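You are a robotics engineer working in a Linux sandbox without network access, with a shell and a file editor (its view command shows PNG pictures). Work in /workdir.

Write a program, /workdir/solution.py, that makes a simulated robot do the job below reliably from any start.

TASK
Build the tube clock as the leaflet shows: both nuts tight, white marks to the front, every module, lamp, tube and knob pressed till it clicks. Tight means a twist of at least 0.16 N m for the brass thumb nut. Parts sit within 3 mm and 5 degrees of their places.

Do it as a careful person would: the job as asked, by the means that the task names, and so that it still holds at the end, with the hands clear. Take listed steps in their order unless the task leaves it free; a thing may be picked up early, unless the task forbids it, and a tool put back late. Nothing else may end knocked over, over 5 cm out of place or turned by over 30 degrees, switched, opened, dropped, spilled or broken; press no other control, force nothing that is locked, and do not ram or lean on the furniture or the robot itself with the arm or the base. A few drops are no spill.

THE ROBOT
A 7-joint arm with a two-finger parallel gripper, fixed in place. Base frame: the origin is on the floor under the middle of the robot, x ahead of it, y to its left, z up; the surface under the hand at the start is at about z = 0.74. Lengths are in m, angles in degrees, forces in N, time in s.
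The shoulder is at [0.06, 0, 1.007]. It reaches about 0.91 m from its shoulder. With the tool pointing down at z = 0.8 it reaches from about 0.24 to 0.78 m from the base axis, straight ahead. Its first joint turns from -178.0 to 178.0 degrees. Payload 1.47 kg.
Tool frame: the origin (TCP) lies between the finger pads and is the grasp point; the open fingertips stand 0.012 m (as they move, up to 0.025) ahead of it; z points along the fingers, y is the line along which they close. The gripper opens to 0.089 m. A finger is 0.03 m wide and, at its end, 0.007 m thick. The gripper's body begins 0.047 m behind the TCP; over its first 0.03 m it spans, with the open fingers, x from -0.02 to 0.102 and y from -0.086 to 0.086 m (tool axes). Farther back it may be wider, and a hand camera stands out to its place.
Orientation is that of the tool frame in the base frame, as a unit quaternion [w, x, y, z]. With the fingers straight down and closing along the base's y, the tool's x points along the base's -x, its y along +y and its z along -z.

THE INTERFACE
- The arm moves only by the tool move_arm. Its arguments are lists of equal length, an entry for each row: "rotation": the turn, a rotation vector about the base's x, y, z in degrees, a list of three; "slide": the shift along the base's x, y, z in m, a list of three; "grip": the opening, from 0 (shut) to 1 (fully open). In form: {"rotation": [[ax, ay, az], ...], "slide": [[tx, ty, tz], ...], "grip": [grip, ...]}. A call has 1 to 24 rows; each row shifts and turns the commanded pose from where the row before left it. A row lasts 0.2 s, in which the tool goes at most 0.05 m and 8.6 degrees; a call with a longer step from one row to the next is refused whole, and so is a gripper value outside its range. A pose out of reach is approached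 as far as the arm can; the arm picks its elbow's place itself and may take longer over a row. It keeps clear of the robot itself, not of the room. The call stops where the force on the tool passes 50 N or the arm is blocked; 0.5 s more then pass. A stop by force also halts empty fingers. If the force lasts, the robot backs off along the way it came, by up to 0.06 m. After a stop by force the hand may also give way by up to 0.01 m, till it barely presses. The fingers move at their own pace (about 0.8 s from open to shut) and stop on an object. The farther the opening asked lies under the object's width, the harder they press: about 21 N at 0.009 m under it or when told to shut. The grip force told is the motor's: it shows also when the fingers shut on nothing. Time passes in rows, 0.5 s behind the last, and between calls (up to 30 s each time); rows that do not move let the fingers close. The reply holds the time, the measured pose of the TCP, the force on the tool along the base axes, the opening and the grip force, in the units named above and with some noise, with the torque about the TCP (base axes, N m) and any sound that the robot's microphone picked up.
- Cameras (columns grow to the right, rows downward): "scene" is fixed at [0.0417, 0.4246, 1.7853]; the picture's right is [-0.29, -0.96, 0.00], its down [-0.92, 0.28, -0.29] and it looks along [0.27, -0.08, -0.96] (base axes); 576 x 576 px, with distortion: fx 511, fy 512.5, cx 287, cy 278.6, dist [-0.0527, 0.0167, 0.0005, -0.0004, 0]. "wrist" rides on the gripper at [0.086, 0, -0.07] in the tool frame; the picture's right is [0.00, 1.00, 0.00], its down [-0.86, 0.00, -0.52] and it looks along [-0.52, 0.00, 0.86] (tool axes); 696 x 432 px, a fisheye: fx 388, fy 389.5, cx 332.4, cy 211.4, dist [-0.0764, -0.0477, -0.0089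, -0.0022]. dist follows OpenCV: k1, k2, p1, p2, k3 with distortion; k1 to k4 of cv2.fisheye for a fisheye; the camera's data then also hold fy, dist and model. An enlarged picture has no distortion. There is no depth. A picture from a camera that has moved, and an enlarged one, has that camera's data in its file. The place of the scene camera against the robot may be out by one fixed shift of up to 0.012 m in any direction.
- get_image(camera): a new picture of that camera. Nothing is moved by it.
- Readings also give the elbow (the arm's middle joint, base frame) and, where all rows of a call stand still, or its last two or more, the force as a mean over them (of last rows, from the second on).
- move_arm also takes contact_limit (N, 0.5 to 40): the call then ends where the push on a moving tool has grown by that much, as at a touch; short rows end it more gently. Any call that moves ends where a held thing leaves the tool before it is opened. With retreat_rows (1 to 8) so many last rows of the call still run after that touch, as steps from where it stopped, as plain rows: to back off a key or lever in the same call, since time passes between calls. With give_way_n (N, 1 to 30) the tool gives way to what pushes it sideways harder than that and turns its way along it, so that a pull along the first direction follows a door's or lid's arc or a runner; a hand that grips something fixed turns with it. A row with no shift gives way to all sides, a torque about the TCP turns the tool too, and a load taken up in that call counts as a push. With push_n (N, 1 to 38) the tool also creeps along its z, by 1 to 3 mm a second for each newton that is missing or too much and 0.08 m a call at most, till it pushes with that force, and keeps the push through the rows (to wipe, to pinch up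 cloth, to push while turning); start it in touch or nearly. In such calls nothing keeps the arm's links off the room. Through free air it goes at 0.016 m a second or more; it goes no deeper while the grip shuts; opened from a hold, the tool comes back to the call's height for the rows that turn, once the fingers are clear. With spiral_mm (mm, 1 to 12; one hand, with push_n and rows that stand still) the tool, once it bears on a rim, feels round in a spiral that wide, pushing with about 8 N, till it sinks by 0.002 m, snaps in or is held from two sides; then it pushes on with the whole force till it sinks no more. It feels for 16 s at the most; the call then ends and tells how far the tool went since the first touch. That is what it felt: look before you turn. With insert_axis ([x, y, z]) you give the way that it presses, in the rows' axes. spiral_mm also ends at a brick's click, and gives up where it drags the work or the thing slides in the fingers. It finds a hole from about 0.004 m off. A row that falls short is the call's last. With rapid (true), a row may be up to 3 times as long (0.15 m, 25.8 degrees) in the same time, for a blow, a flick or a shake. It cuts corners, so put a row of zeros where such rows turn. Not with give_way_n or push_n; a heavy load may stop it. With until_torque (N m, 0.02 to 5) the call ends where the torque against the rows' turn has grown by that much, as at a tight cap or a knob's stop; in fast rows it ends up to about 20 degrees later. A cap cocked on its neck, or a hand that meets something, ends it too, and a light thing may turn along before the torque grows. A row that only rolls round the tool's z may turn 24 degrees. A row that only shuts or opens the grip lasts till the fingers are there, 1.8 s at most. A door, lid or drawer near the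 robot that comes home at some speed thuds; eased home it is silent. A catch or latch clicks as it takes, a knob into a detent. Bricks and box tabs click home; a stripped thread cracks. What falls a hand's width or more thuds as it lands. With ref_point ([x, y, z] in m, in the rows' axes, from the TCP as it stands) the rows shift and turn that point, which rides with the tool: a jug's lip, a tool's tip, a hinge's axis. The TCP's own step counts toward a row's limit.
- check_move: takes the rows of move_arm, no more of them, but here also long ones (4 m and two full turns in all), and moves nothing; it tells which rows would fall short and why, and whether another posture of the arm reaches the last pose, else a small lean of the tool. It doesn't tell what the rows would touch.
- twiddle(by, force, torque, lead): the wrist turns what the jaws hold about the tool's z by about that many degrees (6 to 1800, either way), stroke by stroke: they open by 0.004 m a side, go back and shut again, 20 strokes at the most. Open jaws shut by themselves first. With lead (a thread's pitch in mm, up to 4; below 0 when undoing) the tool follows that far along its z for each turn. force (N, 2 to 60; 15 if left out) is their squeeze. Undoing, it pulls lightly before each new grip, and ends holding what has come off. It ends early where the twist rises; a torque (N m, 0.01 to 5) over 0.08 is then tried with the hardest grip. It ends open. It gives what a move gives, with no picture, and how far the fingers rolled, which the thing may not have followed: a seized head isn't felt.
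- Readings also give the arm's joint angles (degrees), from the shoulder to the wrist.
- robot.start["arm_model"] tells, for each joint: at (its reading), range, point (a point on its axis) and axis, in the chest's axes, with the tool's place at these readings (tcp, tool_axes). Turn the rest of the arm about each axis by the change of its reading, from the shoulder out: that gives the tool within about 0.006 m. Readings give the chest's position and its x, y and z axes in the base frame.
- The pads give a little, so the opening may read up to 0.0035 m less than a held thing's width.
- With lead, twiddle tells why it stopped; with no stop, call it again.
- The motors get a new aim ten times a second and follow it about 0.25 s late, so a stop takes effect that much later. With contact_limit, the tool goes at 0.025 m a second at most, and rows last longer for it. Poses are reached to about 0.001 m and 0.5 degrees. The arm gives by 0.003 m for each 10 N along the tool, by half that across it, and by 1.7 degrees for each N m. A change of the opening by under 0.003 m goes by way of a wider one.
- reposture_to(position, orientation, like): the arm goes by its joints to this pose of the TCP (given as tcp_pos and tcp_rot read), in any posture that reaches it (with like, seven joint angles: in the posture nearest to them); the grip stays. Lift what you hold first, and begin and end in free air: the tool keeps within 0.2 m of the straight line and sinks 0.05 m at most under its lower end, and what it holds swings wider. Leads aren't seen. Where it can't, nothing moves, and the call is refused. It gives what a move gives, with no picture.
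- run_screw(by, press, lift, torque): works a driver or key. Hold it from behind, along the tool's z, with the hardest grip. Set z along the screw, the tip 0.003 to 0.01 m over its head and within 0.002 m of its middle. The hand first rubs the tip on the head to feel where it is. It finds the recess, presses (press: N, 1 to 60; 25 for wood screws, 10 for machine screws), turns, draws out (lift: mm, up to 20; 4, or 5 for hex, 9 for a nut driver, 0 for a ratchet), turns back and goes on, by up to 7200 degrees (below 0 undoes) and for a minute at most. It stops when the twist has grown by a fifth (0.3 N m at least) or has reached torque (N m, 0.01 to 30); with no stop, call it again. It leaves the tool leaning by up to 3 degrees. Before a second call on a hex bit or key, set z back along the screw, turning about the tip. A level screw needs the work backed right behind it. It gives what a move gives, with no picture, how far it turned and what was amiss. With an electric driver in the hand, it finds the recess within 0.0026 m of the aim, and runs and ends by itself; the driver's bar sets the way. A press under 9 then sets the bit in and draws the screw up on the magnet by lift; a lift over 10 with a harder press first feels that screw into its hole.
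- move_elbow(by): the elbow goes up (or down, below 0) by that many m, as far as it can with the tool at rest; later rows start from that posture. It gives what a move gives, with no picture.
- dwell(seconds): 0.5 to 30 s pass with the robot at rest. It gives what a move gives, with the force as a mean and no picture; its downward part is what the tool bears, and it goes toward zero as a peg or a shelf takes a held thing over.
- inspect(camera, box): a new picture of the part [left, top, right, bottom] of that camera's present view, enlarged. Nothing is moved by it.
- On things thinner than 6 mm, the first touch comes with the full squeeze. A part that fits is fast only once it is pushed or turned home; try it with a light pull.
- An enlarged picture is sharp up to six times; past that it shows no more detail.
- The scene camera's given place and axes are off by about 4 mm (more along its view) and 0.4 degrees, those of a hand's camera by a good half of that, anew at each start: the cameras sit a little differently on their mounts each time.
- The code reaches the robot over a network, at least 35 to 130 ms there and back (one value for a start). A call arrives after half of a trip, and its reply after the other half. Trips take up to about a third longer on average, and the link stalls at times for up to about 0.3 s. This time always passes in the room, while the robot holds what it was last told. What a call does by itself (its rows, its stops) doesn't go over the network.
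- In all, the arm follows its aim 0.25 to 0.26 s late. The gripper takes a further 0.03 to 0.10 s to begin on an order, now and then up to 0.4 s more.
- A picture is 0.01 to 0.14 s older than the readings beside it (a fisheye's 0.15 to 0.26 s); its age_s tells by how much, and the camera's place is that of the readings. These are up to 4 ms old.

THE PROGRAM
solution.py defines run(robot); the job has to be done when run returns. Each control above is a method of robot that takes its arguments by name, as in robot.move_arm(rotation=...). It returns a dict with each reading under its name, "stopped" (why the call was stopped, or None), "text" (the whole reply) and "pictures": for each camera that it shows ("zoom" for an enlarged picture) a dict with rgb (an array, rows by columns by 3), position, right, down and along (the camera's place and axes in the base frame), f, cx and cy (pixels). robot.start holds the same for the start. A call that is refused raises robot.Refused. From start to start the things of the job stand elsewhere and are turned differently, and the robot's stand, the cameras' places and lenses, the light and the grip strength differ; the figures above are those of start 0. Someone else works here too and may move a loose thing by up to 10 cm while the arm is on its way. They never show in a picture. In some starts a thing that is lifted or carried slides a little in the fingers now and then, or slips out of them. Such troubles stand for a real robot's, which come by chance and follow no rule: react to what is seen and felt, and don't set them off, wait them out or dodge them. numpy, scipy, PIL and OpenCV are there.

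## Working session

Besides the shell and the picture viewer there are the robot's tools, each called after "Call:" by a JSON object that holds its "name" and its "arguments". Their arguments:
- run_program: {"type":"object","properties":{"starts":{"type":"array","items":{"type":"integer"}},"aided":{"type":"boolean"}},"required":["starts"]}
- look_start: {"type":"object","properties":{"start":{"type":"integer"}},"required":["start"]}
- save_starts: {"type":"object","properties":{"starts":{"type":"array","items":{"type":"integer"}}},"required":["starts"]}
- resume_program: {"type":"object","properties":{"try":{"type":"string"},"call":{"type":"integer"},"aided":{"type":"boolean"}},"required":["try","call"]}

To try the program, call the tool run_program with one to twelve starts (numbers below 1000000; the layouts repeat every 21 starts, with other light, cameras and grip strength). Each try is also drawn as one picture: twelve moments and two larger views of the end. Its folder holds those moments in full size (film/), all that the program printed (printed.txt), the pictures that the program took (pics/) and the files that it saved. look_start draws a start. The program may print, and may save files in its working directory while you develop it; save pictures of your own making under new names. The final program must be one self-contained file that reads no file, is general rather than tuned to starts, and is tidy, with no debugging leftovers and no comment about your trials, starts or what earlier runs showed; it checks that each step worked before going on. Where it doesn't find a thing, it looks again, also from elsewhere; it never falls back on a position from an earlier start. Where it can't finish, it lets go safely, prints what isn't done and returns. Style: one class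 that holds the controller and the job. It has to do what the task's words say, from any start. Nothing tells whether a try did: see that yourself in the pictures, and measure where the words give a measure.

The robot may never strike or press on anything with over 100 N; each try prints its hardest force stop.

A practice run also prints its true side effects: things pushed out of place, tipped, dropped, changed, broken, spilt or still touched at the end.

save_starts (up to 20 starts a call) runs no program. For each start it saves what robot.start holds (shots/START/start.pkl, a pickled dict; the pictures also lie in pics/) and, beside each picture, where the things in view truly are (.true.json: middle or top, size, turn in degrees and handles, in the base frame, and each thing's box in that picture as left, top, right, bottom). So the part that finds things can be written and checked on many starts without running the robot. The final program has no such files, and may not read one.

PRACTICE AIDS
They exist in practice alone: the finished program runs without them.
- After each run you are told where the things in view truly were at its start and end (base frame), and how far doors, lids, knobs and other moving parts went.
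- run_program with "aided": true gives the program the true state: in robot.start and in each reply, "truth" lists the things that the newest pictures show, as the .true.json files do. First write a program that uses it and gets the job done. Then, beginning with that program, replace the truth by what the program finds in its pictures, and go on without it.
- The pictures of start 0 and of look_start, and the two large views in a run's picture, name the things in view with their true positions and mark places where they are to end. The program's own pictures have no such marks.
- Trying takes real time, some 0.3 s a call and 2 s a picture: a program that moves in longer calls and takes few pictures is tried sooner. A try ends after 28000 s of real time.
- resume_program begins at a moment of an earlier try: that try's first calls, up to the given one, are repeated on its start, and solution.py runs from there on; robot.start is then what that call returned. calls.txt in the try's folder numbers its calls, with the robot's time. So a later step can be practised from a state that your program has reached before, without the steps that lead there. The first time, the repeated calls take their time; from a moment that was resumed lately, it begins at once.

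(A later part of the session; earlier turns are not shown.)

```bash
cd /workdir; cat src/p0_math.py src/p1_shape.py src/p2_parts.py src/p2b_hand.py
```

```text
import contextlib
import functools
import itertools
from types import SimpleNamespace as Record

import cv2
import numpy as np
from scipy.spatial import ConvexHull
from scipy.spatial.transform import Rotation

# ---------------------------------------------------------------------------
# Frames. Lengths are in mm and angles in degrees; a pose is a 4 x 4 matrix.
# ---------------------------------------------------------------------------
X, Y, Z = np.eye(3)


def length(v):
    return np.sqrt(np.einsum("...i,...i", v, v))


def unit(v):
    return np.asarray(v, float) / (length(v)[..., None] + 1e-12)


def wrap(angle):
    return (angle + 180.0) % 360.0 - 180.0


def heading(v):
    return np.degrees(np.arctan2(v[..., 1], v[..., 0]))


def angle_between(a, b):
    return np.degrees(np.arccos(np.clip(np.sum(unit(a) * unit(b), axis=-1), -1, 1)))


def pose(at=(0, 0, 0), axes=np.eye(3)):
    T = np.tile(np.eye(4), (*np.broadcast_shapes(np.shape(at)[:-1], np.shape(axes)[:-2]), 1, 1))
    T[..., :3, 3], T[..., :3, :3] = at, axes
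    return T


def shift(x=0.0, y=0.0, z=0.0):
    return pose((x, y, z))


def turn(axis, angle=1.0):
    """The turn about an axis; several axes or several angles give several turns."""
    vector = np.asarray(axis, float) * np.asarray(angle, float)[..., None]
    return pose(axes=Rotation.from_rotvec(vector, degrees=True).as_matrix())


def turn_of(T):
    return Rotation.from_matrix(T[..., :3, :3]).as_rotvec(degrees=True)


def swing(a, b):
    """The shortest turn that takes direction a to direction b."""
    return turn(unit(np.cross(a, b) + 1e-7 * X), angle_between(a, b))


def nudge(step):
    """A pose from three shifts and a rotation vector."""
    step = np.asarray(step, float)
    return pose(step[..., :3]) @ turn(step[..., 3:])


def inv(T):
    return np.linalg.inv(T)


def apply(T, points):
    return np.asarray(points, float) @ np.swapaxes(T[..., :3, :3], -1, -2) + (
        T[:3, 3] if T.ndim == 2 else T[..., None, :3, 3])


def moved(T, by):
    return pose(by) @ T


def tilt_of(T):
    return angle_between(T[..., :3, 2], Z)


# The tool pointing down, with its camera on the +x side.
DOWN = turn(X, 180)
# The hand camera's nominal place on the tool (x right, y down, z along).
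MOUNT = pose((85.5, 0, -70.4), np.array([[0, 1, 0], [-0.856, 0, -0.517], [-0.517, 0, 0.856]]).T)


# ---------------------------------------------------------------------------
# Shapes: convex solids, with the rims of holes drawn on their faces.
# ---------------------------------------------------------------------------
def circle(r, x=0.0, y=0.0, sides=36):
    a = (np.arange(sides) + 0.5) * 2 * np.pi / sides
    return np.c_[x + r * np.cos(a), y + r * np.sin(a)]


def oblong(span, width, x=0.0, y=0.0, taper=0.0):
    a, b = span / 2, width / 2
    return np.array([[-a, -b], [a, -b], [a - taper, b], [taper - a, b]]) + (x, y)


def level(outline, z):
    return np.c_[outline, np.full(len(outline), float(z))]


def prism(outline, low, high):
    return np.vstack([level(outline, low), level(outline, high)])


def lathe(*profile):
    return np.vstack([level(circle(r), z) for r, z in profile])


def dots(a, b, step):
    n = max(1, int(round(length(b - a) / step)))
    return a + np.outer((np.arange(n) + 0.5) / n, b - a)


def solid(corners, colour="black", edges="all"):
    """A convex body. The edges that show are 'all', those of the 'top', its 'outline' or 'none'."""
    hull, middle = ConvexHull(corners), (corners.min(0) + corners.max(0)) / 2
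    return Record(corners=corners, hull=hull, colour=colour, edges=edges, middle=middle,
                  radius=length(corners - middle).max(), planes=np.unique(hull.equations.round(5), axis=0))


def inside(body, points, margin=0.0):
    return (points @ body.planes[:, :3].T + body.planes[:, 3]).max(-1) < margin


def shape(solids, holes=(), step=1.0):
    """Samples the edges and the skin of solids. A hole is (radius, x, the height of a rim, +1 if it faces up)."""
    edges, skin = [], []
    for index, body in enumerate(solids):
        hull, normals = body.hull, body.hull.equations[:, :3]
        for i, k in itertools.product(range(len(normals)), range(3 * (body.edges != "none"))):
            j = hull.neighbors[i, k]
            flat = normals[i] @ normals[j]
            if j > i and flat < 0.9998 and (body.edges != "top" or max(normals[i, 2], normals[j, 2]) > 0.99):
                a, b = hull.points[np.delete(hull.simplices[i], k)]
                sharp = flat < 0.85 and body.edges != "outline"
                edges += [[*p, *unit(b - a), *normals[i], *normals[j], sharp] for p in dots(a, b, step)]
        a, b, c = hull.points[hull.simplices].transpose(1, 0, 2)
        area = length(np.cross(b - a, c - a)) / 2
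        count = np.arange(int(area.sum() / (1.6 * step) ** 2) + 1) + 0.5
        face = np.searchsorted(np.cumsum(area), count / len(count) * area.sum())
        u, v = np.sqrt(count * 0.7549 % 1)[:, None], (count * 0.5698 % 1)[:, None]
        points = (1 - u) * a[face] + u * (1 - v) * b[face] + u * v * c[face]
        skin.append(np.c_[points, normals[face], np.full(len(face), index)])
    skin = np.vstack(skin)
    for index, body in enumerate(solids):
        if body.colour != "glass":
            skin = skin[(skin[:, 6] == index) | ~inside(body, skin[:, :3] + 0.1 * skin[:, 3:6])]
    for r, x, z, up in holes:
        rim = level(circle(r, x), z)
        for a, b in zip(rim, np.roll(rim, -1, axis=0)):
            edges += [[*p, *unit(b - a), *up * Z, *up * Z, True] for p in dots(a, b, step)]
        skin = skin[(length(skin[:, :2] - (x, 0)) > r) | (np.abs(skin[:, 2] - z) > 1)]
    return Record(solids=solids, edges=np.array(edges).reshape(-1, 13), skin=skin,
                  corners=np.vstack([body.corners for body in solids]))


def hidden(solids, eye, points):
    """Which points the opaque solids hide from the eye."""
    covered = np.zeros(len(points), bool)
    reach, ray = length(eye - points)[:, None], unit(eye - points)
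    offsets, radii = np.array([body.middle for body in solids]) - eye, np.array([body.radius for body in solids])
    close = (offsets @ ray.T) ** 2 > (np.sum(offsets ** 2, axis=1) - radii ** 2)[:, None]
    for k in np.flatnonzero(close.any(1)):
        planes, near = solids[k].planes, np.flatnonzero(close[k] & ~covered)
        if len(near) and solids[k].colour != "glass":
            rate = planes[:, :3] @ ray[near].T + 1e-9
            cross = -(planes[:, :3] @ points[near].T + planes[:, 3:] + 0.05) / rate
            enter = np.where(rate < 0, cross, 0).max(0, initial=0.3)
            covered[near] = enter < np.where(rate > 0, cross, reach[near].T).min(0)
    return covered


def contour(form, eye):
    """The edge samples of a shape that show from the eye, and their directions."""
    e = form.edges
    ray = eye - e[:, :3]
    first, second = np.sum(ray * e[:, 6:9], 1) > 0, np.sum(ray * e[:, 9:12], 1) > 0
    e = e[(first != second) | (first & (e[:, 12] > 0))]
    e = e[~hidden(form.solids, eye, e[:, :3])]
    return e[:, :3], e[:, 3:6]


# ---------------------------------------------------------------------------
# The kit. Its frame has the origin on the mat under the middle of the socket
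# row, x to the clock's right and y to its back. A part's frame has the origin
# at its foot and -y to its front.
# ---------------------------------------------------------------------------
def keyed(r, flat):
    """The outline of a tube's plug or socket: round at the back, flat at the front."""
    a, x = np.radians(np.arange(0, 181, 36)), r - flat * np.tan(np.radians(18))
    return np.vstack([r * np.c_[np.cos(a), np.sin(a)], [[-x, -flat], [x, -flat]]])


def bulb(r, low, shoulder, top):
    return lathe((r, low), *[(r * np.cos(a), shoulder + (top - shoulder) * np.sin(a))
                             for a in np.radians([0, 20, 40, 60, 80])])


def mark(r, width, low, high):
    return solid(prism(oblong(width, 0.6, y=0.3 - r), low, high), "white")


def module(colour, plug, *solids):
    return shape([solid(prism(oblong(44, 28), 7, 8.6), colour),
                  solid(prism(oblong(plug, 6, taper=1.8), 0, 7), "black", "none"), *solids])


def rod(r, start, end, z):
    return apply(shift(z=z) @ turn(Y, 90), lathe((r, start), (r, end)))


def rests_of(form, middle):
    """The ways in which a shape can lie on a plane: poses with its middle over the origin."""
    hull, rests = ConvexHull(form.corners), []
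    for corners, plane in zip(hull.points[hull.simplices], hull.equations):
        shares = np.linalg.solve((corners - middle).T, plane[:3])
        T = shift(z=-plane[:3] @ middle - plane[3]) @ swing(plane[:3], -Z) @ pose(-middle)
        if shares.min() > -1e-3 * shares.max() and all(angle_between(T[2, :3], R[2, :3]) > 5 for R in rests):
            rests.append(T)
    return np.array(rests)


def pinch(across, start, end, cost=0.0, closing=None):
    """A hold along a line from start to end, whose two sides lie 'across' away from it."""
    closing = unit(across if closing is None else closing)
    return Record(across=across, ends=np.array([start, end], float), cost=cost, closing=closing, width=2 * across @ closing)


def end_to_end(height):
    return pinch(height / 2 * Z, (-3, 0, height / 2), (3, 0, height / 2), 0.5)


def part(form, colours, grips, is_round=False, keyed=False, clicks=False):
    """colours are those to look for; grips are the pinches that hold it."""
    middle = (form.corners.min(0) + form.corners.max(0)) / 2 * Z
    weight = form.skin[:, 2].mean() * Z
    probes = [form.skin[form.skin[:, 6] == index] for index in range(len(form.solids))]
    probes = [p[np.linspace(0, len(p) - 1, 10 + 170 * len(p) // len(form.skin)).astype(int)] for p in probes]
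    return Record(**vars(form), colours=colours, grips=grips, is_round=is_round, keyed=keyed, clicks=clicks, middle=middle,
                  marked=is_round and keyed, size=np.ptp(form.corners, axis=0), rests=rests_of(form, weight), probes=np.vstack(probes),
                  rims=form.edges[(np.arange(300) * 0.618034 % 1 * len(form.edges)).astype(int)])


TUBE_X, LAMP_X, STUD_X, SHAFT_X = (-114, -78, -18, 18, 78, 114), (-48, 48), (-152, 152), (-138, 138)
CARD_GRIPS = [pinch(14 * Y, (-22, 0, 7.8), (22, 0, 7.8), 3.5), pinch(22 * X, (0, -14, 7.8), (0, 14, 7.8), 4)]
PARTS = {
    "fascia": part(shape([solid(prism(oblong(332, 44), 0, 4), "brass")],
                         [(r, x, z, up) for r, row in ((14.05, TUBE_X), (7.5, LAMP_X), (3.45, STUD_X)) for x in row
                          for z, up in ((4, 1), (0, -1))], 2.0),
                   ["brass"], [pinch(22 * Y, (-14, 0, 2), (14, 0, 2), 2.5 * abs(lean), Y + lean * Z) for lean in (0, -0.2, 0.2)]),
    "red module": part(module("red", 28, solid(prism(oblong(19.7, 17.75), 8.6, 22.6), "black", "outline"),
                              solid(prism(oblong(11.7, 18), 8.6, 22.8), "yellow", "top"),
                              solid(prism(circle(3.7, -16, 4.4), 8.6, 19.7), "blue", "outline"),
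                              solid(prism(oblong(6, 8.5, 16.3, -3.5), 8.6, 10.6), "black", "none")),
                       ["red"], [pinch(10 * Y, 8.6 * Z, 22.6 * Z), *CARD_GRIPS], keyed=True, clicks=True),
    "blue module": part(module("blue", 21, solid(lathe((11.35, 8.6), (11.35, 16.6)), "black", "outline"),
                               solid(lathe((10, 16.6), (10, 17.6)), "steel", "top"),
                               solid(prism(oblong(6.5, 9.9, 16.2), 8.6, 10.6), "black", "outline")),
                        ["blue"], [*[pinch(apply(turn(Z, yaw), 11.35 * Y), 8.6 * Z, 16.6 * Z, abs(yaw) / 200)
                                     for yaw in (0, 30, -30, 60, -60)], *CARD_GRIPS], keyed=True, clicks=True),
    "yellow module": part(module("yellow", 17, solid(prism(oblong(24, 16), 8.6, 18.4), "white", "outline"),
                                 solid(rod(4.5, -21, 21, 16)), solid(rod(5.2, 12, 19, 16), "orange", "outline")),
                          ["yellow"], [pinch(8 * Y, 8.6 * Z, 18.4 * Z), *CARD_GRIPS], keyed=True, clicks=True),
    "tube": part(shape([solid(lathe((12.95, 8.3), (12.95, 21.7))), solid(bulb(12.65, 21.7, 63.8, 75.1), "glass", "outline"),
                        solid(prism(keyed(7, 4.1), 0, 8.3), "black", "none"), mark(13.25, 4.1, 13.2, 20.8),
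                        *[solid(lathe((10.55, z - 0.5), (10.55, z)), "mica", "top") for z in (26, 61)]]),
                 ["black", "glass"], [pinch(12.7 * Y, 22 * Z, 62 * Z), end_to_end(75)],
                 is_round=True, keyed=True, clicks=True),
    "lamp": part(shape([solid(lathe((6.25, 8), (6.25, 21.2))), solid(bulb(6.05, 21.2, 55.8, 62.2), "glass", "outline"),
                        solid(lathe((2.8, 0), (2.8, 8)), "black", "none"), mark(6.35, 3.1, 12.4, 19.9),
                        *[solid(lathe((2.5, z - 1.55), (2.5, z + 1.55)), "orange", "outline") for z in (35.4, 50.5)]]),
                 ["orange"], [pinch(6.15 * Y, 22 * Z, 55 * Z)], is_round=True, keyed=True, clicks=True),
    "nut": part(shape([solid(lathe((12, 6.5), (12, 16)), "brass"), solid(lathe((7, 0), (7, 6.5)), "brass")],
                      [(3, 0, 16, 1), (3, 0, 0, -1)]),
                ["brass"], [pinch(12 * Y, 6.5 * Z, 16 * Z), end_to_end(16)], is_round=True),
    "knob": part(shape([solid(lathe((11.2, 0), (11.2, 15.5), (10, 17.3)), "cream")], [(7.5, 0, 17.3, 1), (3.2, 0, 0, -1)]),
                 ["cream"], [pinch(11.1 * Y, 0 * Z, 15.5 * Z), end_to_end(17.3)], is_round=True, clicks=True),
    "spacer": part(shape([solid(lathe((6.8, 0), (6.8, 14)), "brass")], [(3.9, 0, 14, 1), (3.9, 0, 0, -1)]),
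                   ["brass"], [pinch(6.8 * Y, 0 * Z, 14 * Z), end_to_end(14)], is_round=True),
}
REVERSIBLE = ("spacer", "fascia")
LAMP_PLUG = shape([solid(prism(oblong(5.9, 4.1), 1, 8)), solid(lathe((6.25, 8), (6.25, 21.2)), edges="none")], step=0.5)
BOARD = shape([solid(prism(keyed(11.6, 8.5) + (x, 0), 24, 36), "white", "top") for x in TUBE_X]
              + [solid(prism(oblong(11.5, 9.7, x), 24, 36), "white", "top") for x in LAMP_X]
              + [solid(prism(oblong(span, 13, x, 60, 3.9), 24, 32.9), colour, "top")
                 for span, x, colour in ((39.2, -72.7, "red"), (31.8, 0, "blue"), (27.7, 72.9, "yellow"))], step=1.5)
MAT = oblong(860, 340, y=8)
TABLE = -12.0
MAT_SLAB = solid(prism(MAT, TABLE, 0), "mat", "none")


def fixture(outline, top, colour, low=0.0):
    return solid(prism(outline, low, top), colour, "none")


FIXTURES = shape([
    MAT_SLAB,
    fixture(oblong(346, 127, y=28), 22, "walnut"), fixture(oblong(336, 115, y=28), 24, "pcb", 22), *BOARD.solids,
    *[fixture(oblong(30, 10, 163 * side, y), 8, "wood") for side in (-1, 1) for y in (-39.5, 95.5)],
    *[fixture(oblong(10, 34, 177.5 * side, y), 8, "wood") for side in (-1, 1) for y in (-27, 83)],
    *[fixture(circle(3, x, sides=12), 47.5, "steel", 24) for x in STUD_X],
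    *[fixture(circle(3, x, 60, 12), 45, "steel", 24) for x in SHAFT_X],
    *[fixture(oblong(12.5, 12.5, x, 60), 31, "steel", 24) for x in SHAFT_X],
    *[fixture(oblong(156, 24, x, 18), 12, "black") for x in (-315, 315)],
    *[fixture(oblong(17, 17, x, -57), 12, "black") for x in (-375, 375)],
    fixture(oblong(42, 17, -255, 108), 12, "black"), fixture(oblong(17, 35, -345, 108), 12, "black"),
    fixture(oblong(31, 17, 255, 108), 12, "black"),
    *[fixture(oblong(8, 56, x, -110), 14, "wood") for x in (-135, 135)],
    *[fixture(circle(2.2, x, -107, 8), 8, "wood") for x in (-310, -250, 250, 310)]], step=2.5)

# Where the parts belong on the clock, in the leaflet's order.
SEATS = {
    "red module": [shift(-72.7, 60, 26)], "blue module": [shift(0, 60, 26)], "yellow module": [shift(72.9, 60, 26)],
    "spacer": [shift(x, 0, 24) for x in STUD_X], "fascia": [shift(0, 0, 38)], "nut": [shift(x, 0, 42) for x in STUD_X],
    "lamp": [shift(x, 0, 28) for x in LAMP_X], "tube": [shift(x, 0, 27.5) for x in TUBE_X],
    "knob": [shift(x, 60, 36) for x in SHAFT_X]}
# The holes, slots and rests on the mat in which a part stands upright.
HOLDERS = {
    "red module": [shift(-255, 108, 5)], "blue module": [shift(-345, 108, 5) @ turn(Z, 90)],
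    "yellow module": [shift(255, 108, 5)], "fascia": [shift(0, -110, 14)],
    "lamp": [shift(x, -57, 4) for x in (-375, 375)],
    "tube": [shift(x, 18, 3.5) for x in (-380, -315, -250, 250, 315, 380)]}


# ---------------------------------------------------------------------------
# The hand, in the tool frame.
# ---------------------------------------------------------------------------
WIDEST = 88.5
PAD = np.array([[-15.5, -40], [15.5, -40], [15.5, -2], [13.5, 0], [-13.5, 0], [-15.5, -2]])


def finger_reach(width):
    """How far the fingertips stand ahead of the TCP."""
    return np.sqrt(55 ** 2 - (width / 2 - 10) ** 2) - 30


def block(x, y, z):
    return np.array(list(itertools.product(x, y, z)), float)


def finger(width):
    """The corners of a finger's pad, its holder and its links."""
    y, tip = width / 2, finger_reach(width)
    links = [(y + 2, tip - 42), (y + 6, tip - 33), (y + 21, tip - 35), (y + 36, tip - 55),
             (54 + 0.39 * width, -38 - 0.3 * width), (54 + 0.39 * width, -95), (0, -60)]
    return [np.array([(x, y + out, tip + z) for x, z in PAD for out in (0, 6.5)]),
            block((-8, 8), (y + 6, y + 13), (tip - 45, tip - 8)),
            np.array([(x, y, z) for y, z in links for x in (-15, 15)])]


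@functools.cache
def fingers(narrow, wide):
    """The room that the fingers sweep between two openings."""
    swept = [np.vstack(pair) * (1, side, 1) for pair in zip(finger(narrow), finger(wide)) for side in (-1, 1)]
    return shape([solid(corners) for corners in swept], step=6)


PALM = shape([solid(np.vstack([block((-26, 26), (-53, 53), [-44]), block((-40, 40), (-53, 53), (-130, -150))])),
              solid(block((30, 113), (-17, 17), (-60, -104))), solid(block((-62, -30), (-19, 19), (-75, -138))),
              solid(prism(circle(45, sides=8), -230, -150))], step=5.5)


@functools.cache
def hand_points(narrow, wide):
    forms = fingers(narrow, wide), PALM
    points = np.vstack([points[:, :3] for form in forms for points in (form.corners, form.edges, form.skin)])
    outer = (points[:, 2] > -80) | (length(points[:, :2]) > 40)
    return points[outer & ((points[:, 2] > -125) | (np.arange(len(points)) % 4 == 0))]
```

```bash
cd /workdir; cat src/p3_fit.py src/p4_find.py
```

```text
# ---------------------------------------------------------------------------
# Reliefs: the height of what stands on the table, in cells of 1 mm.
# ---------------------------------------------------------------------------
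RELIEF_CORNER, RELIEF_SIZE = np.array([-640, -400]), np.array([1281, 841])
CELLS = np.dstack(np.mgrid[:RELIEF_SIZE[0], :RELIEF_SIZE[1]]) + RELIEF_CORNER


def cell_of(points):
    return np.clip((points[..., :2] - RELIEF_CORNER + 0.5).astype(int), 0, RELIEF_SIZE - 1)


def height_under(relief, points):
    cell = cell_of(points)
    return relief[cell[..., 0], cell[..., 1]]


def with_solids(relief, solids, T=np.eye(4)):
    relief = relief.copy()
    for body in solids:
        planes, cells = body.planes @ inv(T) + (0, 0, 1e-9, 0), cell_of(apply(T, body.corners))
        box = tuple(slice(low, high + 1) for low, high in zip(cells.min(0), cells.max(0)))
        z = -(CELLS[box] @ planes[:, :2].T + planes[:, 3]) / planes[:, 2]
        top, bottom = z[..., planes[:, 2] > 0].min(-1), z[..., planes[:, 2] < 0].max(-1)
        relief[box] = np.where(top >= bottom, np.maximum(top, relief[box]), relief[box])
    return relief


def widened(relief, margin):
    """Lets what is high grow sideways by the margin, or shrink if that is below 0."""
    disc = cv2.getStructuringElement(cv2.MORPH_ELLIPSE, (2 * abs(margin) + 1, 2 * abs(margin) + 1))
    return (cv2.dilate if margin > 0 else cv2.erode)(relief, disc)


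def headroom(relief, points, poses):
    """How far the points, put at each pose, could sink before they touch the relief."""
    points = apply(poses, points)
    return (points[..., 2] - height_under(relief, points)).min(-1)


FLOOR = with_solids(np.full(RELIEF_SIZE, TABLE, np.float32), [MAT_SLAB])
BARE_KIT = with_solids(FLOOR, FIXTURES.solids)


# ---------------------------------------------------------------------------
# Fitting shapes to the edges in pictures. A view has image, f, centre, camera
# (its pose) and hand (the fingers that may hide things, as a shape and a pose).
# ---------------------------------------------------------------------------
def project(view, points, T=np.eye(4)):
    """Pixels of points that are given in the frame T."""
    p = apply(inv(view.camera) @ T, points)
    return view.centre + view.f * p[..., :2] / np.maximum(p[..., 2:], 1.0)


def sample(image, pixels, border=cv2.BORDER_REPLICATE):
    flat = pixels.reshape(-1, 2).astype(np.float32)
    grid = np.vstack([flat, np.zeros((-len(flat) % 512 or 512, 2), np.float32)]).reshape(-1, 512, 2)
    values = cv2.remap(image, grid, None, cv2.INTER_LINEAR, borderMode=border)
    return values.reshape(-1, *image.shape[2:])[:len(flat)].reshape(*pixels.shape[:-1], *image.shape[2:])


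def in_frame(view, points):
    pixels = project(view, points)
    return np.all((pixels > 3) & (pixels < np.array(view.image.shape[1::-1]) - 4), axis=-1)


def in_sight(view, points, others=()):
    """Which points lie in the picture and behind neither the hand nor the other (shape, pose) pairs."""
    seen = in_frame(view, points)
    for form, T in [*others, *view.hand]:
        if seen.any():
            seen[seen] = ~hidden(form.solids, apply(inv(T), view.camera[:3, 3]), apply(inv(T), points[seen]))
    return seen


def edge_samples(view, form, T, others=()):
    """The shape's visible edge points (own frame), with their pixels and normals in the picture."""
    points, tangents = contour(form, apply(inv(T), view.camera[:3, 3]))
    seen = in_sight(view, apply(T, points), others)
    points, tangents = points[seen], tangents[seen]
    pixels = project(view, points, T)
    along = unit(project(view, points + 0.1 * tangents, T) - pixels)
    return points, pixels, along[:, ::-1] * (-1, 1)


def edge_matches(view, form, T, span, others=()):
    """Looks across each model edge, up to span mm, for the picture's edge."""
    points, pixels, normals = edge_samples(view, form, T, others)
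    scale = view.f / length(apply(T, points) - view.camera[:3, 3])
    reach = int(np.ceil(max(span * scale.mean(), 2.0))) + 2 if len(points) else 3
    steps = np.arange(-reach - 1, reach + 2.0)
    sideways = normals[:, ::-1] * (1, -1)
    profile = np.mean([sample(view.image, (pixels + k * sideways)[:, None] + steps[:, None] * normals[:, None])
                       for k in (-2, 0, 2)], axis=0)
    slope = length(profile[:, 2:] - profile[:, :-2])
    contrast = slope / (25 + np.maximum(profile[:, 2:], profile[:, :-2]).mean(2))
    peak = (slope[:, 1:-1] >= slope[:, :-2]) & (slope[:, 1:-1] > slope[:, 2:])
    offsets = steps[2:-2]
    strength = peak * contrast[:, 1:-1] ** 2 / (contrast[:, 1:-1] ** 2 + 0.09 ** 2)
    best = np.argmax(strength * np.exp(-(offsets / reach) ** 2), axis=1)
    row = np.arange(len(points))
    before, top, after = (slope[row, best + k] for k in range(3))
    offset = offsets[best] + np.clip(0.5 * (before - after) / (before - 2 * top + after - 1e-6), -0.5, 0.5)
    return Record(points=points, normals=normals, pixels=pixels + offset[:, None] * normals,
                  weight=strength[row, best], scale=scale, miss=offset / scale)


def misses(view, match, T):
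    return np.sum((project(view, match.points, T) - match.pixels) * match.normals, axis=1) / match.scale


def solve(residual, weight, x, stiffness, width):
    """Robust Gauss-Newton steps; stiffness draws x toward zero."""
    for _ in range(4):
        r = residual(x)
        J = np.stack([residual(x + 0.01 * e) - r for e in np.eye(len(x))], axis=1) / 0.01
        w = weight / (1 + (r / width) ** 2) ** 2
        x = x - np.linalg.solve(J.T @ (w[:, None] * J) + np.diag(stiffness), J.T @ (w * r) + stiffness * x)
    return x


def fit(views, form, T, frame, stiffness, others=(), spans=(2.5, 1.5, 0.8, 0.5)):
    """Shifts and turns the pose T, along and about the frame's axes, till the shape's edges lie on the pictures'."""
    def place(x):
        return frame @ nudge(x) @ inv(frame) @ T

    def residual(x):
        there = place(x)
        return np.concatenate([misses(view, match, there) for view, match in zip(views, matches)])

    x = np.zeros(6)
    for span in spans:
        matches = [edge_matches(view, form, place(x), span, others) for view in views]
        x = solve(residual, np.concatenate([match.weight for match in matches]), x, np.array(stiffness), 0.6 * span)
    return place(x)


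def edge_support(views, form, T, others=(), slack=0.45):
    """The share of the shape's visible edges that the pictures bear out."""
    matches = [edge_matches(view, form, T, 2 * slack, others) for view in views]
    votes = np.concatenate([m.weight * np.exp(-(m.miss / np.maximum(slack, 1.2 / m.scale)) ** 2) for m in matches])
    return votes.sum() / max(len(votes), 40)


# ---------------------------------------------------------------------------
# Finding parts by their colours. A tint is (warmth, greenness, lightness):
# logarithms of the light, taken against the mat's own colour.
# ---------------------------------------------------------------------------
# A material's tints, and how far they spread: along the hue, across it and in lightness.
MATERIALS = {
    "mat": [((0, 0, 0), (0.3, 0.2, 2.0))],
    "wood": [((2.0, 0.05, 0.2), (0.5, 0.33, 1.7)), ((1.7, 0.35, 1.2), (0.55, 0.35, 0.7))],
    "black": [((0.4, -0.1, -3.0), (0.9, 0.4, 1.6))],
    "pcb": [((0.6, -0.2, -1.5), (0.6, 0.35, 3.5))],
    "walnut": [((1.4, -0.45, -2.5), (1.2, 0.35, 1.7))],
    "glass": [((0.95, 0, -1.0), (0.65, 0.3, 2.4))],
    "mica": [((1.2, 0, -0.6), (0.5, 0.25, 2.2))],
    "white": [((0.7, -0.1, 0.4), (0.55, 0.35, 2.0))],
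    "steel": [((0.8, -0.15, 0), (0.55, 0.35, 2.2))],
    "cream": [((1.45, 0.3, 0.3), (0.75, 0.4, 2.0))],
    "brass": [((2.9, 1.0, -0.5), (1.7, 0.9, 3.0)), ((1.1, 0.6, 1.6), (1.1, 0.6, 0.6))],
    "yellow": [((3.6, 2.0, 0), (2.2, 0.6, 2.5))],
    "red": [((3.2, -2.5, -2.5), (2.8, 0.6, 2.5))],
    "blue": [((-2.2, -0.7, -2.0), (1.7, 0.55, 2.0))],
    "orange": [((2.9, -0.6, -1.3), (1.4, 0.35, 1.6))],
}
# The share of its edges from which a find is sure, and the contrast from which a white mark is.
SURE, MARKED = 0.42, 0.6


def light_of(rgb):
    """Undoes the camera's tone curve."""
    return -np.log(1 - (np.asarray(rgb, np.float32) / 255) ** 2.2 / 1.03)


def draw_maps(view, mat):
    """Gives a view its small maps, of about a pixel to the mm: the tints, and the grain of its edges.

    The grain holds the cosine and sine of twice an edge's direction, scaled by how clear the edge is."""
    size = round(len(view.image) * view.distance / view.f)
    small = cv2.resize(view.image, (size, size), interpolation=cv2.INTER_AREA)
    down, across = np.gradient(small, axis=(0, 1)) / (25 + small.mean(2, keepdims=True))
    field = np.stack([down ** 2 - across ** 2, -2 * down * across], axis=-1).sum(2)
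    view.grain = cv2.GaussianBlur(field / (np.sum(down ** 2 + across ** 2, axis=2)[..., None] + 0.008), (0, 0), 0.8)
    view.tints, view.maps = tints_of(small, mat), {}


def on_map(view, points, T=np.eye(4)):
    return (project(view, points, T) + 0.5) * (len(view.tints) / len(view.image)) - 0.5


def tints_of(rgb, mat):
    red, green, blue = np.moveaxis(np.log(light_of(rgb) / mat + 0.02), -1, 0)
    return np.stack([red - blue, 2 * green - red - blue, green], axis=-1).astype(np.float32)


def likeness(tints, material):
    like = 0.0
    for middle, spread in MATERIALS[material]:
        axes = turn(Z, heading(np.array(middle)))[:3, :3] / spread
        like = np.maximum(like, 1 / (1 + np.sum(((tints - np.float32(middle)) @ np.float32(axes)) ** 2, axis=-1) ** 3))
    return like


def silhouette(view, solids, T=np.eye(4), margin=1):
    """Where the solids show, in the view's small maps."""
    mask = np.zeros(view.tints.shape[:2], np.uint8)
    for body in solids:
        pixels = np.clip(on_map(view, body.corners, T), -2000, 2000)
        cv2.fillConvexPoly(mask, cv2.convexHull((pixels * 8).astype(np.int32)), 1, shift=3)
    return widened(mask, margin) > 0


def evidence(view, material):
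    """A map from 1, where the view shows the material and not what lies bare there, to -1."""
    if "bare" not in view.maps:
        bare = np.maximum(likeness(view.tints, "mat"), likeness(view.tints, "wood") * ~silhouette(view, [MAT_SLAB], margin=-2))
        for colour in {body.colour for body in FIXTURES.solids} - {"mat"}:
            there = silhouette(view, [body for body in FIXTURES.solids if body.colour == colour], margin=2)
            bare[there] = np.maximum(bare[there], likeness(view.tints[there], colour))
        view.maps["bare"] = bare
    like, bare = likeness(view.tints, material), view.maps["bare"]
    return like * (1 - 1.1 * bare) - (1 - like) * (0.6 + 0.4 * bare)


def cover(view, known):
    """Weighs each pixel: not at all on the hand, and against any new find on the known (shape, pose) pairs."""
    view.weight, view.taken = np.ones(view.tints.shape[:2], np.float32), np.zeros(view.tints.shape[:2], bool)
    for form, T in known:
        if in_frame(view, apply(T, form.skin[::20, :3])).any():
            view.taken |= silhouette(view, form.solids, T)
    view.weight[view.taken] = 0.5
    for form, T in view.hand:
        view.weight[silhouette(view, form.solids, T, 3)] = 0
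    view.proofs = {}


def proof(view, material):
    """The weighed evidence and its weight, as the two layers of a map."""
    if material not in view.maps:
        view.maps[material] = evidence(view, material)
    if material not in view.proofs:
        view.proofs[material] = np.dstack([np.where(view.taken, -0.1, view.maps[material]) * view.weight, view.weight])
    return view.proofs[material]


def bare_table(views):
    """The relief's cells that hold the mat, or in which some view shows the table's wood."""
    cells, bare = np.dstack([CELLS, np.full(RELIEF_SIZE, TABLE)]), FLOOR > TABLE
    for view in views:
        wood = cv2.GaussianBlur(np.float32(likeness(view.tints, "wood") * view.weight), (0, 0), 1.5)
        bare |= sample(wood, on_map(view, cells), cv2.BORDER_CONSTANT) > 0.5
    return widened(widened(np.uint8(bare), -4), 4) > 0


def clutter_of(bare):
    """A relief that covers the large things on the table. Behind the clock, where the leaflet stands, they are tall."""
    taken = widened(widened(np.uint8(~bare), -24), 27)
    taken[:, :cell_of(MAT)[:, 1].min() - 12] = 0
    behind = (np.abs(CELLS[..., 0]) < 280) & (CELLS[..., 1] > MAT[:, 1].max())
    rise = np.where(behind, 2.5, 0.08) * cv2.distanceTransform(taken, cv2.DIST_L2, 3)
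    return np.where(taken, np.minimum(73 + rise, 280), TABLE).astype(np.float32)


def colour_merit(views, part, poses):
    """How well the pictures show the part's colours at each of the poses, from about -1 to 1."""
    votes, seen = np.zeros((2, len(poses)))
    points, normals, index = part.probes[:, :3], part.probes[:, 3:6], part.probes[:, 6]
    for view in views:
        eyes = apply(inv(poses), view.camera[None, :3, 3])
        facing = np.maximum(unit(eyes - points.mean(0))[:, 0] @ normals.T, 0)
        pixels = on_map(view, points, poses)
        total = sum(np.einsum("pn,pnk->kp", facing[:, index == k],
                              sample(proof(view, body.colour), pixels[:, index == k], cv2.BORDER_CONSTANT))
                    for k, body in enumerate(part.solids))
        votes += total[0] / (len(points) / 4)
        seen += total[1] / facing.sum(1)
    return votes / np.maximum(seen, min(len(views), 1.5) * min(1.0, 150 / part.size.max()))


def outline_merit(views, part, poses):
    """How well the pictures' edges run along the part's at each of the poses, from about -1 to 1."""
    votes, seen = np.zeros((2, len(poses)))
    e = part.rims
    for view in views:
        rays = unit(apply(inv(poses), view.camera[None, :3, 3])[:, 0] - part.middle)
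        first, second = rays @ e[:, 6:9].T, rays @ e[:, 9:12].T
        index, k = np.nonzero((np.maximum(first, second) > -0.1) & ((np.minimum(first, second) < 0.1) | (e[:, 12] > 0)))
        pixels, ahead = on_map(view, np.stack([e[k, :3], e[k, :3] + e[k, 3:6]], axis=1), poses[index]).swapaxes(0, 1)
        x, y = unit(ahead - pixels).T
        weight = sample(view.weight * ~view.taken, pixels, cv2.BORDER_CONSTANT) / np.bincount(index)[index]
        cosine, sine = sample(view.grain, pixels).T
        votes += np.bincount(index, weight * (cosine * (x * x - y * y) + sine * 2 * x * y), len(poses))
        seen += np.bincount(index, weight, len(poses))
    return votes / np.maximum(seen, min(len(views), 1.5) * min(1.0, 150 / part.size.max()))


def showing(views, point, radius=0.0):
    """The views that take in a place."""
    return [view for view in views if in_frame(view, point + radius * np.array([0 * X, X, -X, Y, -Y])).any()]


def likely_places(views, part, colour, ground, room):
    """Yields the places in the room (a mask of cells) where the views show a patch of the colour, the best first."""
    radius = 2.0 if colour == "orange" else part.size[1] / 4
    heights = np.array([above for above in (7, 15, 28, 42) if above < 0.7 * part.size[2] + 5])
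    grid = np.moveaxis(np.mgrid[-560:560:3.0, -230:330:3.0], 0, -1)
    grid = grid[height_under(room, grid)]
    points = np.stack([np.c_[grid, height_under(ground, grid) + above] for above in heights])
    total = np.zeros((*points.shape[:-1], 2), np.float32)
    for view in views:
        patches, around = (cv2.GaussianBlur(proof(view, colour), (0, 0), radius * k / 1.5) for k in (1, 4))
        patches[..., 0] -= 0.7 * np.maximum(around[..., 0] + 0.2, 0)
        strength, straight = (cv2.GaussianBlur(edges, (0, 0), part.size[1] / 3) for edges in (length(view.grain), view.grain))
        patches[..., 0] -= np.clip(0.6 - 6 * (strength - length(straight)), 0, 0.6) * patches[..., 1]
        seen = in_frame(view, points)
        total[seen] += sample(patches, on_map(view, points[seen]))
    merit = total[..., 0] / np.maximum(total[..., 1], min(len(views), 1.7)) - heights[:, None] ** 2 / 9000
    merit[total[..., 1] < 0.3] = -1
    while merit.max() > -0.5:
        place = points[np.unravel_index(np.argmax(merit), merit.shape)]
        merit[:, length(grid - place[:2]) < max(18, 0.3 * part.size.max())] = -1
        yield Record(colour=colour, at=place)


def rough_merit(views, part, poses):
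    return outline_merit(views, part, poses) + 0.5 * colour_merit(views, part, poses)


def hunt(views, part, place, ground, rng):
    """By random search, a few unlike poses that suit the pictures and bring the part's colour near a place."""
    count, tilts, large = 1500, tilt_of(part.rests), part.size.max() > 30
    odds = 1 / (np.abs(tilts - tilts[:, None]) < 8).sum(1)
    lean = rng.normal(0, 22, (count, 3)) * (rng.random((count, 1)) < 0.3 * large) * (1, 1, 0)
    poses = turn(Z, rng.uniform(0, 360, count)) @ turn(lean) @ part.rests[rng.choice(len(odds), count, p=odds / odds.sum())]
    points, bodies = part.probes[:, :3], [part.solids[int(k)] for k in part.probes[:, 6]]
    anchors = rng.choice(points[[body.colour == place.colour for body in bodies]], (count, 1))
    poses = moved(poses, place.at - apply(poses, anchors)[:, 0] + rng.normal(0, 3, (count, 3)))
    floors = ground, BARE_KIT  # A part may lie on another one, or under it.
    poses = moved(poses, -np.outer(np.choose(np.arange(count) % 2, [headroom(floor, points, poses) for floor in floors]), Z))
    arm = np.array([np.delete(part.size, k).max() / 2 for k in range(3)])
    spread = np.r_[3 + part.size / 25, np.minimum(np.degrees(3.5 / arm), 15 if large else 5)]
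    unplugged = points[[body.edges != "none" for body in bodies]]
    for share in (1.3, 1, 0.7, 0.5, 0.35, 0.2, 0):
        gap = np.abs([headroom(floor, some, poses) for floor in floors for some in (points, unplugged)]).min(0)
        merit = rough_merit(views, part, poses) - 0.015 * gap
        poses, merit = poses[np.argsort(-merit)], -np.sort(-merit)
        niche = np.round(1.4 * poses[:, 2, :3] * (Z if part.is_round else 1)) @ (9, 3, 1)
        rank = np.cumsum(niche[:, None] == niche, axis=1).diagonal()
        best, leaders = poses[rank <= 10][:30], poses[(rank == 1) & (merit > max(0.3, 0.75 * merit[0]))][:3]
        steps = pose(part.middle) @ nudge(rng.normal(0, 1, (10 * len(best), 6)) * spread * share) @ pose(-part.middle)
        poses = np.concatenate([best, np.repeat(best, 10, axis=0) @ steps])
    return leaders


def middle_of(part, T):
    return apply(T, part.middle)


def is_at(T, place):
    """Whether a part stands upright over a seat or a holder."""
    return length((T - place)[:2, 3]) < 4 and tilt_of(T) < 8


def gap_under(kind, T, ground):
    """How far a part is above the ground, or above the holder or seat that it is in."""
    gaps = [T[2, 3] - place[2, 3] for place in SEATS[kind] + HOLDERS.get(kind, [])
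            if length((T - place)[:2, 3]) < (3 if tilt_of(T) < 5 else 8)]
    points = np.vstack([PARTS[kind].corners, PARTS[kind].edges[::5, :3]])
    return min([headroom(ground, points, T), headroom(BARE_KIT, points, T), *gaps], key=abs)


def settled(kind, T, ground):
    """The pose made level with the part's nearest way of resting, and put on what bears it."""
    part = PARTS[kind]
    up, ups = T[2, :3], part.rests[:, 2, :3]
    if part.is_round:
        ups = (turn(Z, heading(up) - heading(ups))[:, :3, :3] @ ups[..., None])[..., 0]
    frame = pose(middle_of(part, T))
    T = frame @ swing(T[:3, :3] @ ups[np.argmin(angle_between(ups, up))], Z) @ inv(frame) @ T
    gap = gap_under(kind, T, ground)
    return moved(T, (0, 0, -gap * (abs(gap) < 9)))


def mark_spin(views, part, T, others):
    """The turn about its axis that brings a tube's or lamp's mark where it shows, and the mark's contrast."""
    spins, stripe = np.arange(0, 360, 2.0), next(body.corners for body in part.solids if body.colour == "white")
    (half, _, high), (_, front, low) = stripe.max(0), stripe.min(0)
    rings = apply(T @ turn(Z, spins), [(0, front, z) for z in np.linspace(low + 2, high - 2, 4)])
    flank = int(round(np.degrees((half + 1.3) / -front) / 2))
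    contrast = np.full((len(views), len(spins)), np.nan)
    for k, view in enumerate(views):
        facing = np.sum(unit(view.camera[:3, 3] - rings[:, 0]) * -(T @ turn(Z, spins))[:, :3, 1], axis=1)
        seen = in_sight(view, rings.reshape(-1, 3), others).reshape(-1, 4).all(1) & (facing > 0.15)
        light = np.log(sample(view.image, project(view, rings)).min(-1) + 12).min(1)
        core = np.minimum(np.roll(light, flank // 4), np.roll(light, -(flank // 4)))
        step = core - np.maximum(np.roll(light, flank), np.roll(light, -flank))
        contrast[k, seen] = step[seen]
    votes = np.nansum(contrast, 0) / np.maximum(np.isfinite(contrast).sum(0), 1)
    votes = sum(np.roll(votes, k) for k in (-1, 0, 1)) / 3
    return spins[np.argmax(votes)], votes.max()


def refine(views, kind, T, ground, others, spans=(2.5, 1.5, 0.8, 0.5)):
    """Fits a part to the pictures, starting from the pose T. Gives its pose and how well that is borne out."""
    part = PARTS[kind]

    def fitted(T, free, spans):
        frame = pose(middle_of(part, T)) @ turn(Z, heading(T[:3, 2]))
        lying = part.is_round and abs(T[2, 2]) < 0.1
        stiffness = (0.3, 0.3, 0.3, 0.02, 0.02, 0.02) if free else (0.3, 0.3, 60, 0.02 if lying else 1e5, 1e5, 0.02)
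        T = fit(views, part, T, frame, stiffness, others, spans)
        afloat = min(0.2, 0.03 * max(0, abs(gap_under(kind, T, ground)) - 2))
        return Record(kind=kind, T=T, support=edge_support(views, part, T, others) - 0.04 * free - afloat)

    free = fitted(T, True, spans)
    finds = [free, fitted(settled(kind, free.T, ground), False, spans[1:]), fitted(settled(kind, T, ground), False, spans)]
    find = max(finds, key=lambda find: find.support)
    find.merit = find.support + 0.25 * colour_merit(views, part, find.T[None])[0] + 0.04 * find.T[2, 2]
    return find


def flipped(part, T):
    return T @ pose(part.middle) @ turn(Z if part.keyed and not part.is_round else X, 180) @ pose(-part.middle)


def appraise(views, kind, poses, ground, others):
    """The best fit from any of the poses, also with the part the other way round, and with its mark sought."""
    part = PARTS[kind]
    find = max((refine(views, kind, T, ground, others) for T in poses), key=lambda find: find.merit)
    if kind not in REVERSIBLE:
        find = max(find, refine(views, kind, flipped(part, find.T), ground, others), key=lambda find: find.merit)
    elif tilt_of(find.T) > 90:
        find.T = flipped(part, find.T)
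    spin, contrast = mark_spin(views, part, find.T, others) if part.marked else (0, 0)
    if contrast > 0.3:
        find = refine(views, kind, find.T @ turn(Z, spin), ground, others, (1.2, 0.8, 0.5))
    if kind == "lamp" and contrast < MARKED and tilt_of(find.T) > 45:  # Its flat plug tells its turn, but for a half turn.
        find.T = max(find.T @ turn(Z, np.arange(0, 180, 6)), key=lambda T: edge_support(views, LAMP_PLUG, T, others))
    find.mark, find.done = contrast, False
    return find


def slid(view, part, T, pads, others):
    """The pose of a held part, which may have slid between the pads (a frame like the tool's) or turned about them."""
    steps = np.mgrid[-3:4:1.5, :1, -4.5:14:1.5, :1, -24:25:3, :1].reshape(6, -1).T
    poses = pads @ nudge(steps) @ inv(pads) @ T
    guess = poses[np.argmax(rough_merit([view], part, poses) - 0.006 * length(steps * (5, 0, 0.7, 0, 0.4, 0)))]
    sideways = 2 if part.keyed and not part.is_round else 1e5
    fits = [fit([view], part, start, pads, (12, 100, along, sideways, 0.3, sideways), others, (1.5, 1, 0.6, 0.5))
            for start, along in ((T, 10), (guess, 3))]
    supports = [edge_support([view], part, option, others) for option in (T, *fits)]
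    return (T, *fits)[np.argmax(np.array(supports) - (0, 0.05, 0.1))]


def spun(view, part, T, others):
    """The pose of a held part that may have turned about its own axis, as its mark tells."""
    frame = pose(middle_of(part, T))
    seen = fit([view], part, T, frame, (0.3, 0.3, 3, 1e5, 1e5, 1e5), others, (1.2, 0.8, 0.5))
    spin, contrast = mark_spin([view], part, seen, others)
    seen = fit([view], part, seen @ turn(Z, spin), frame, (0.3, 0.3, 3, 1e5, 1e5, 0.02), others, (0.8, 0.5))
    spin = turn_of(inv(T) @ seen)[2]
    return T @ turn(Z, spin) if contrast > MARKED and 2.5 < abs(spin) < 40 else T
```

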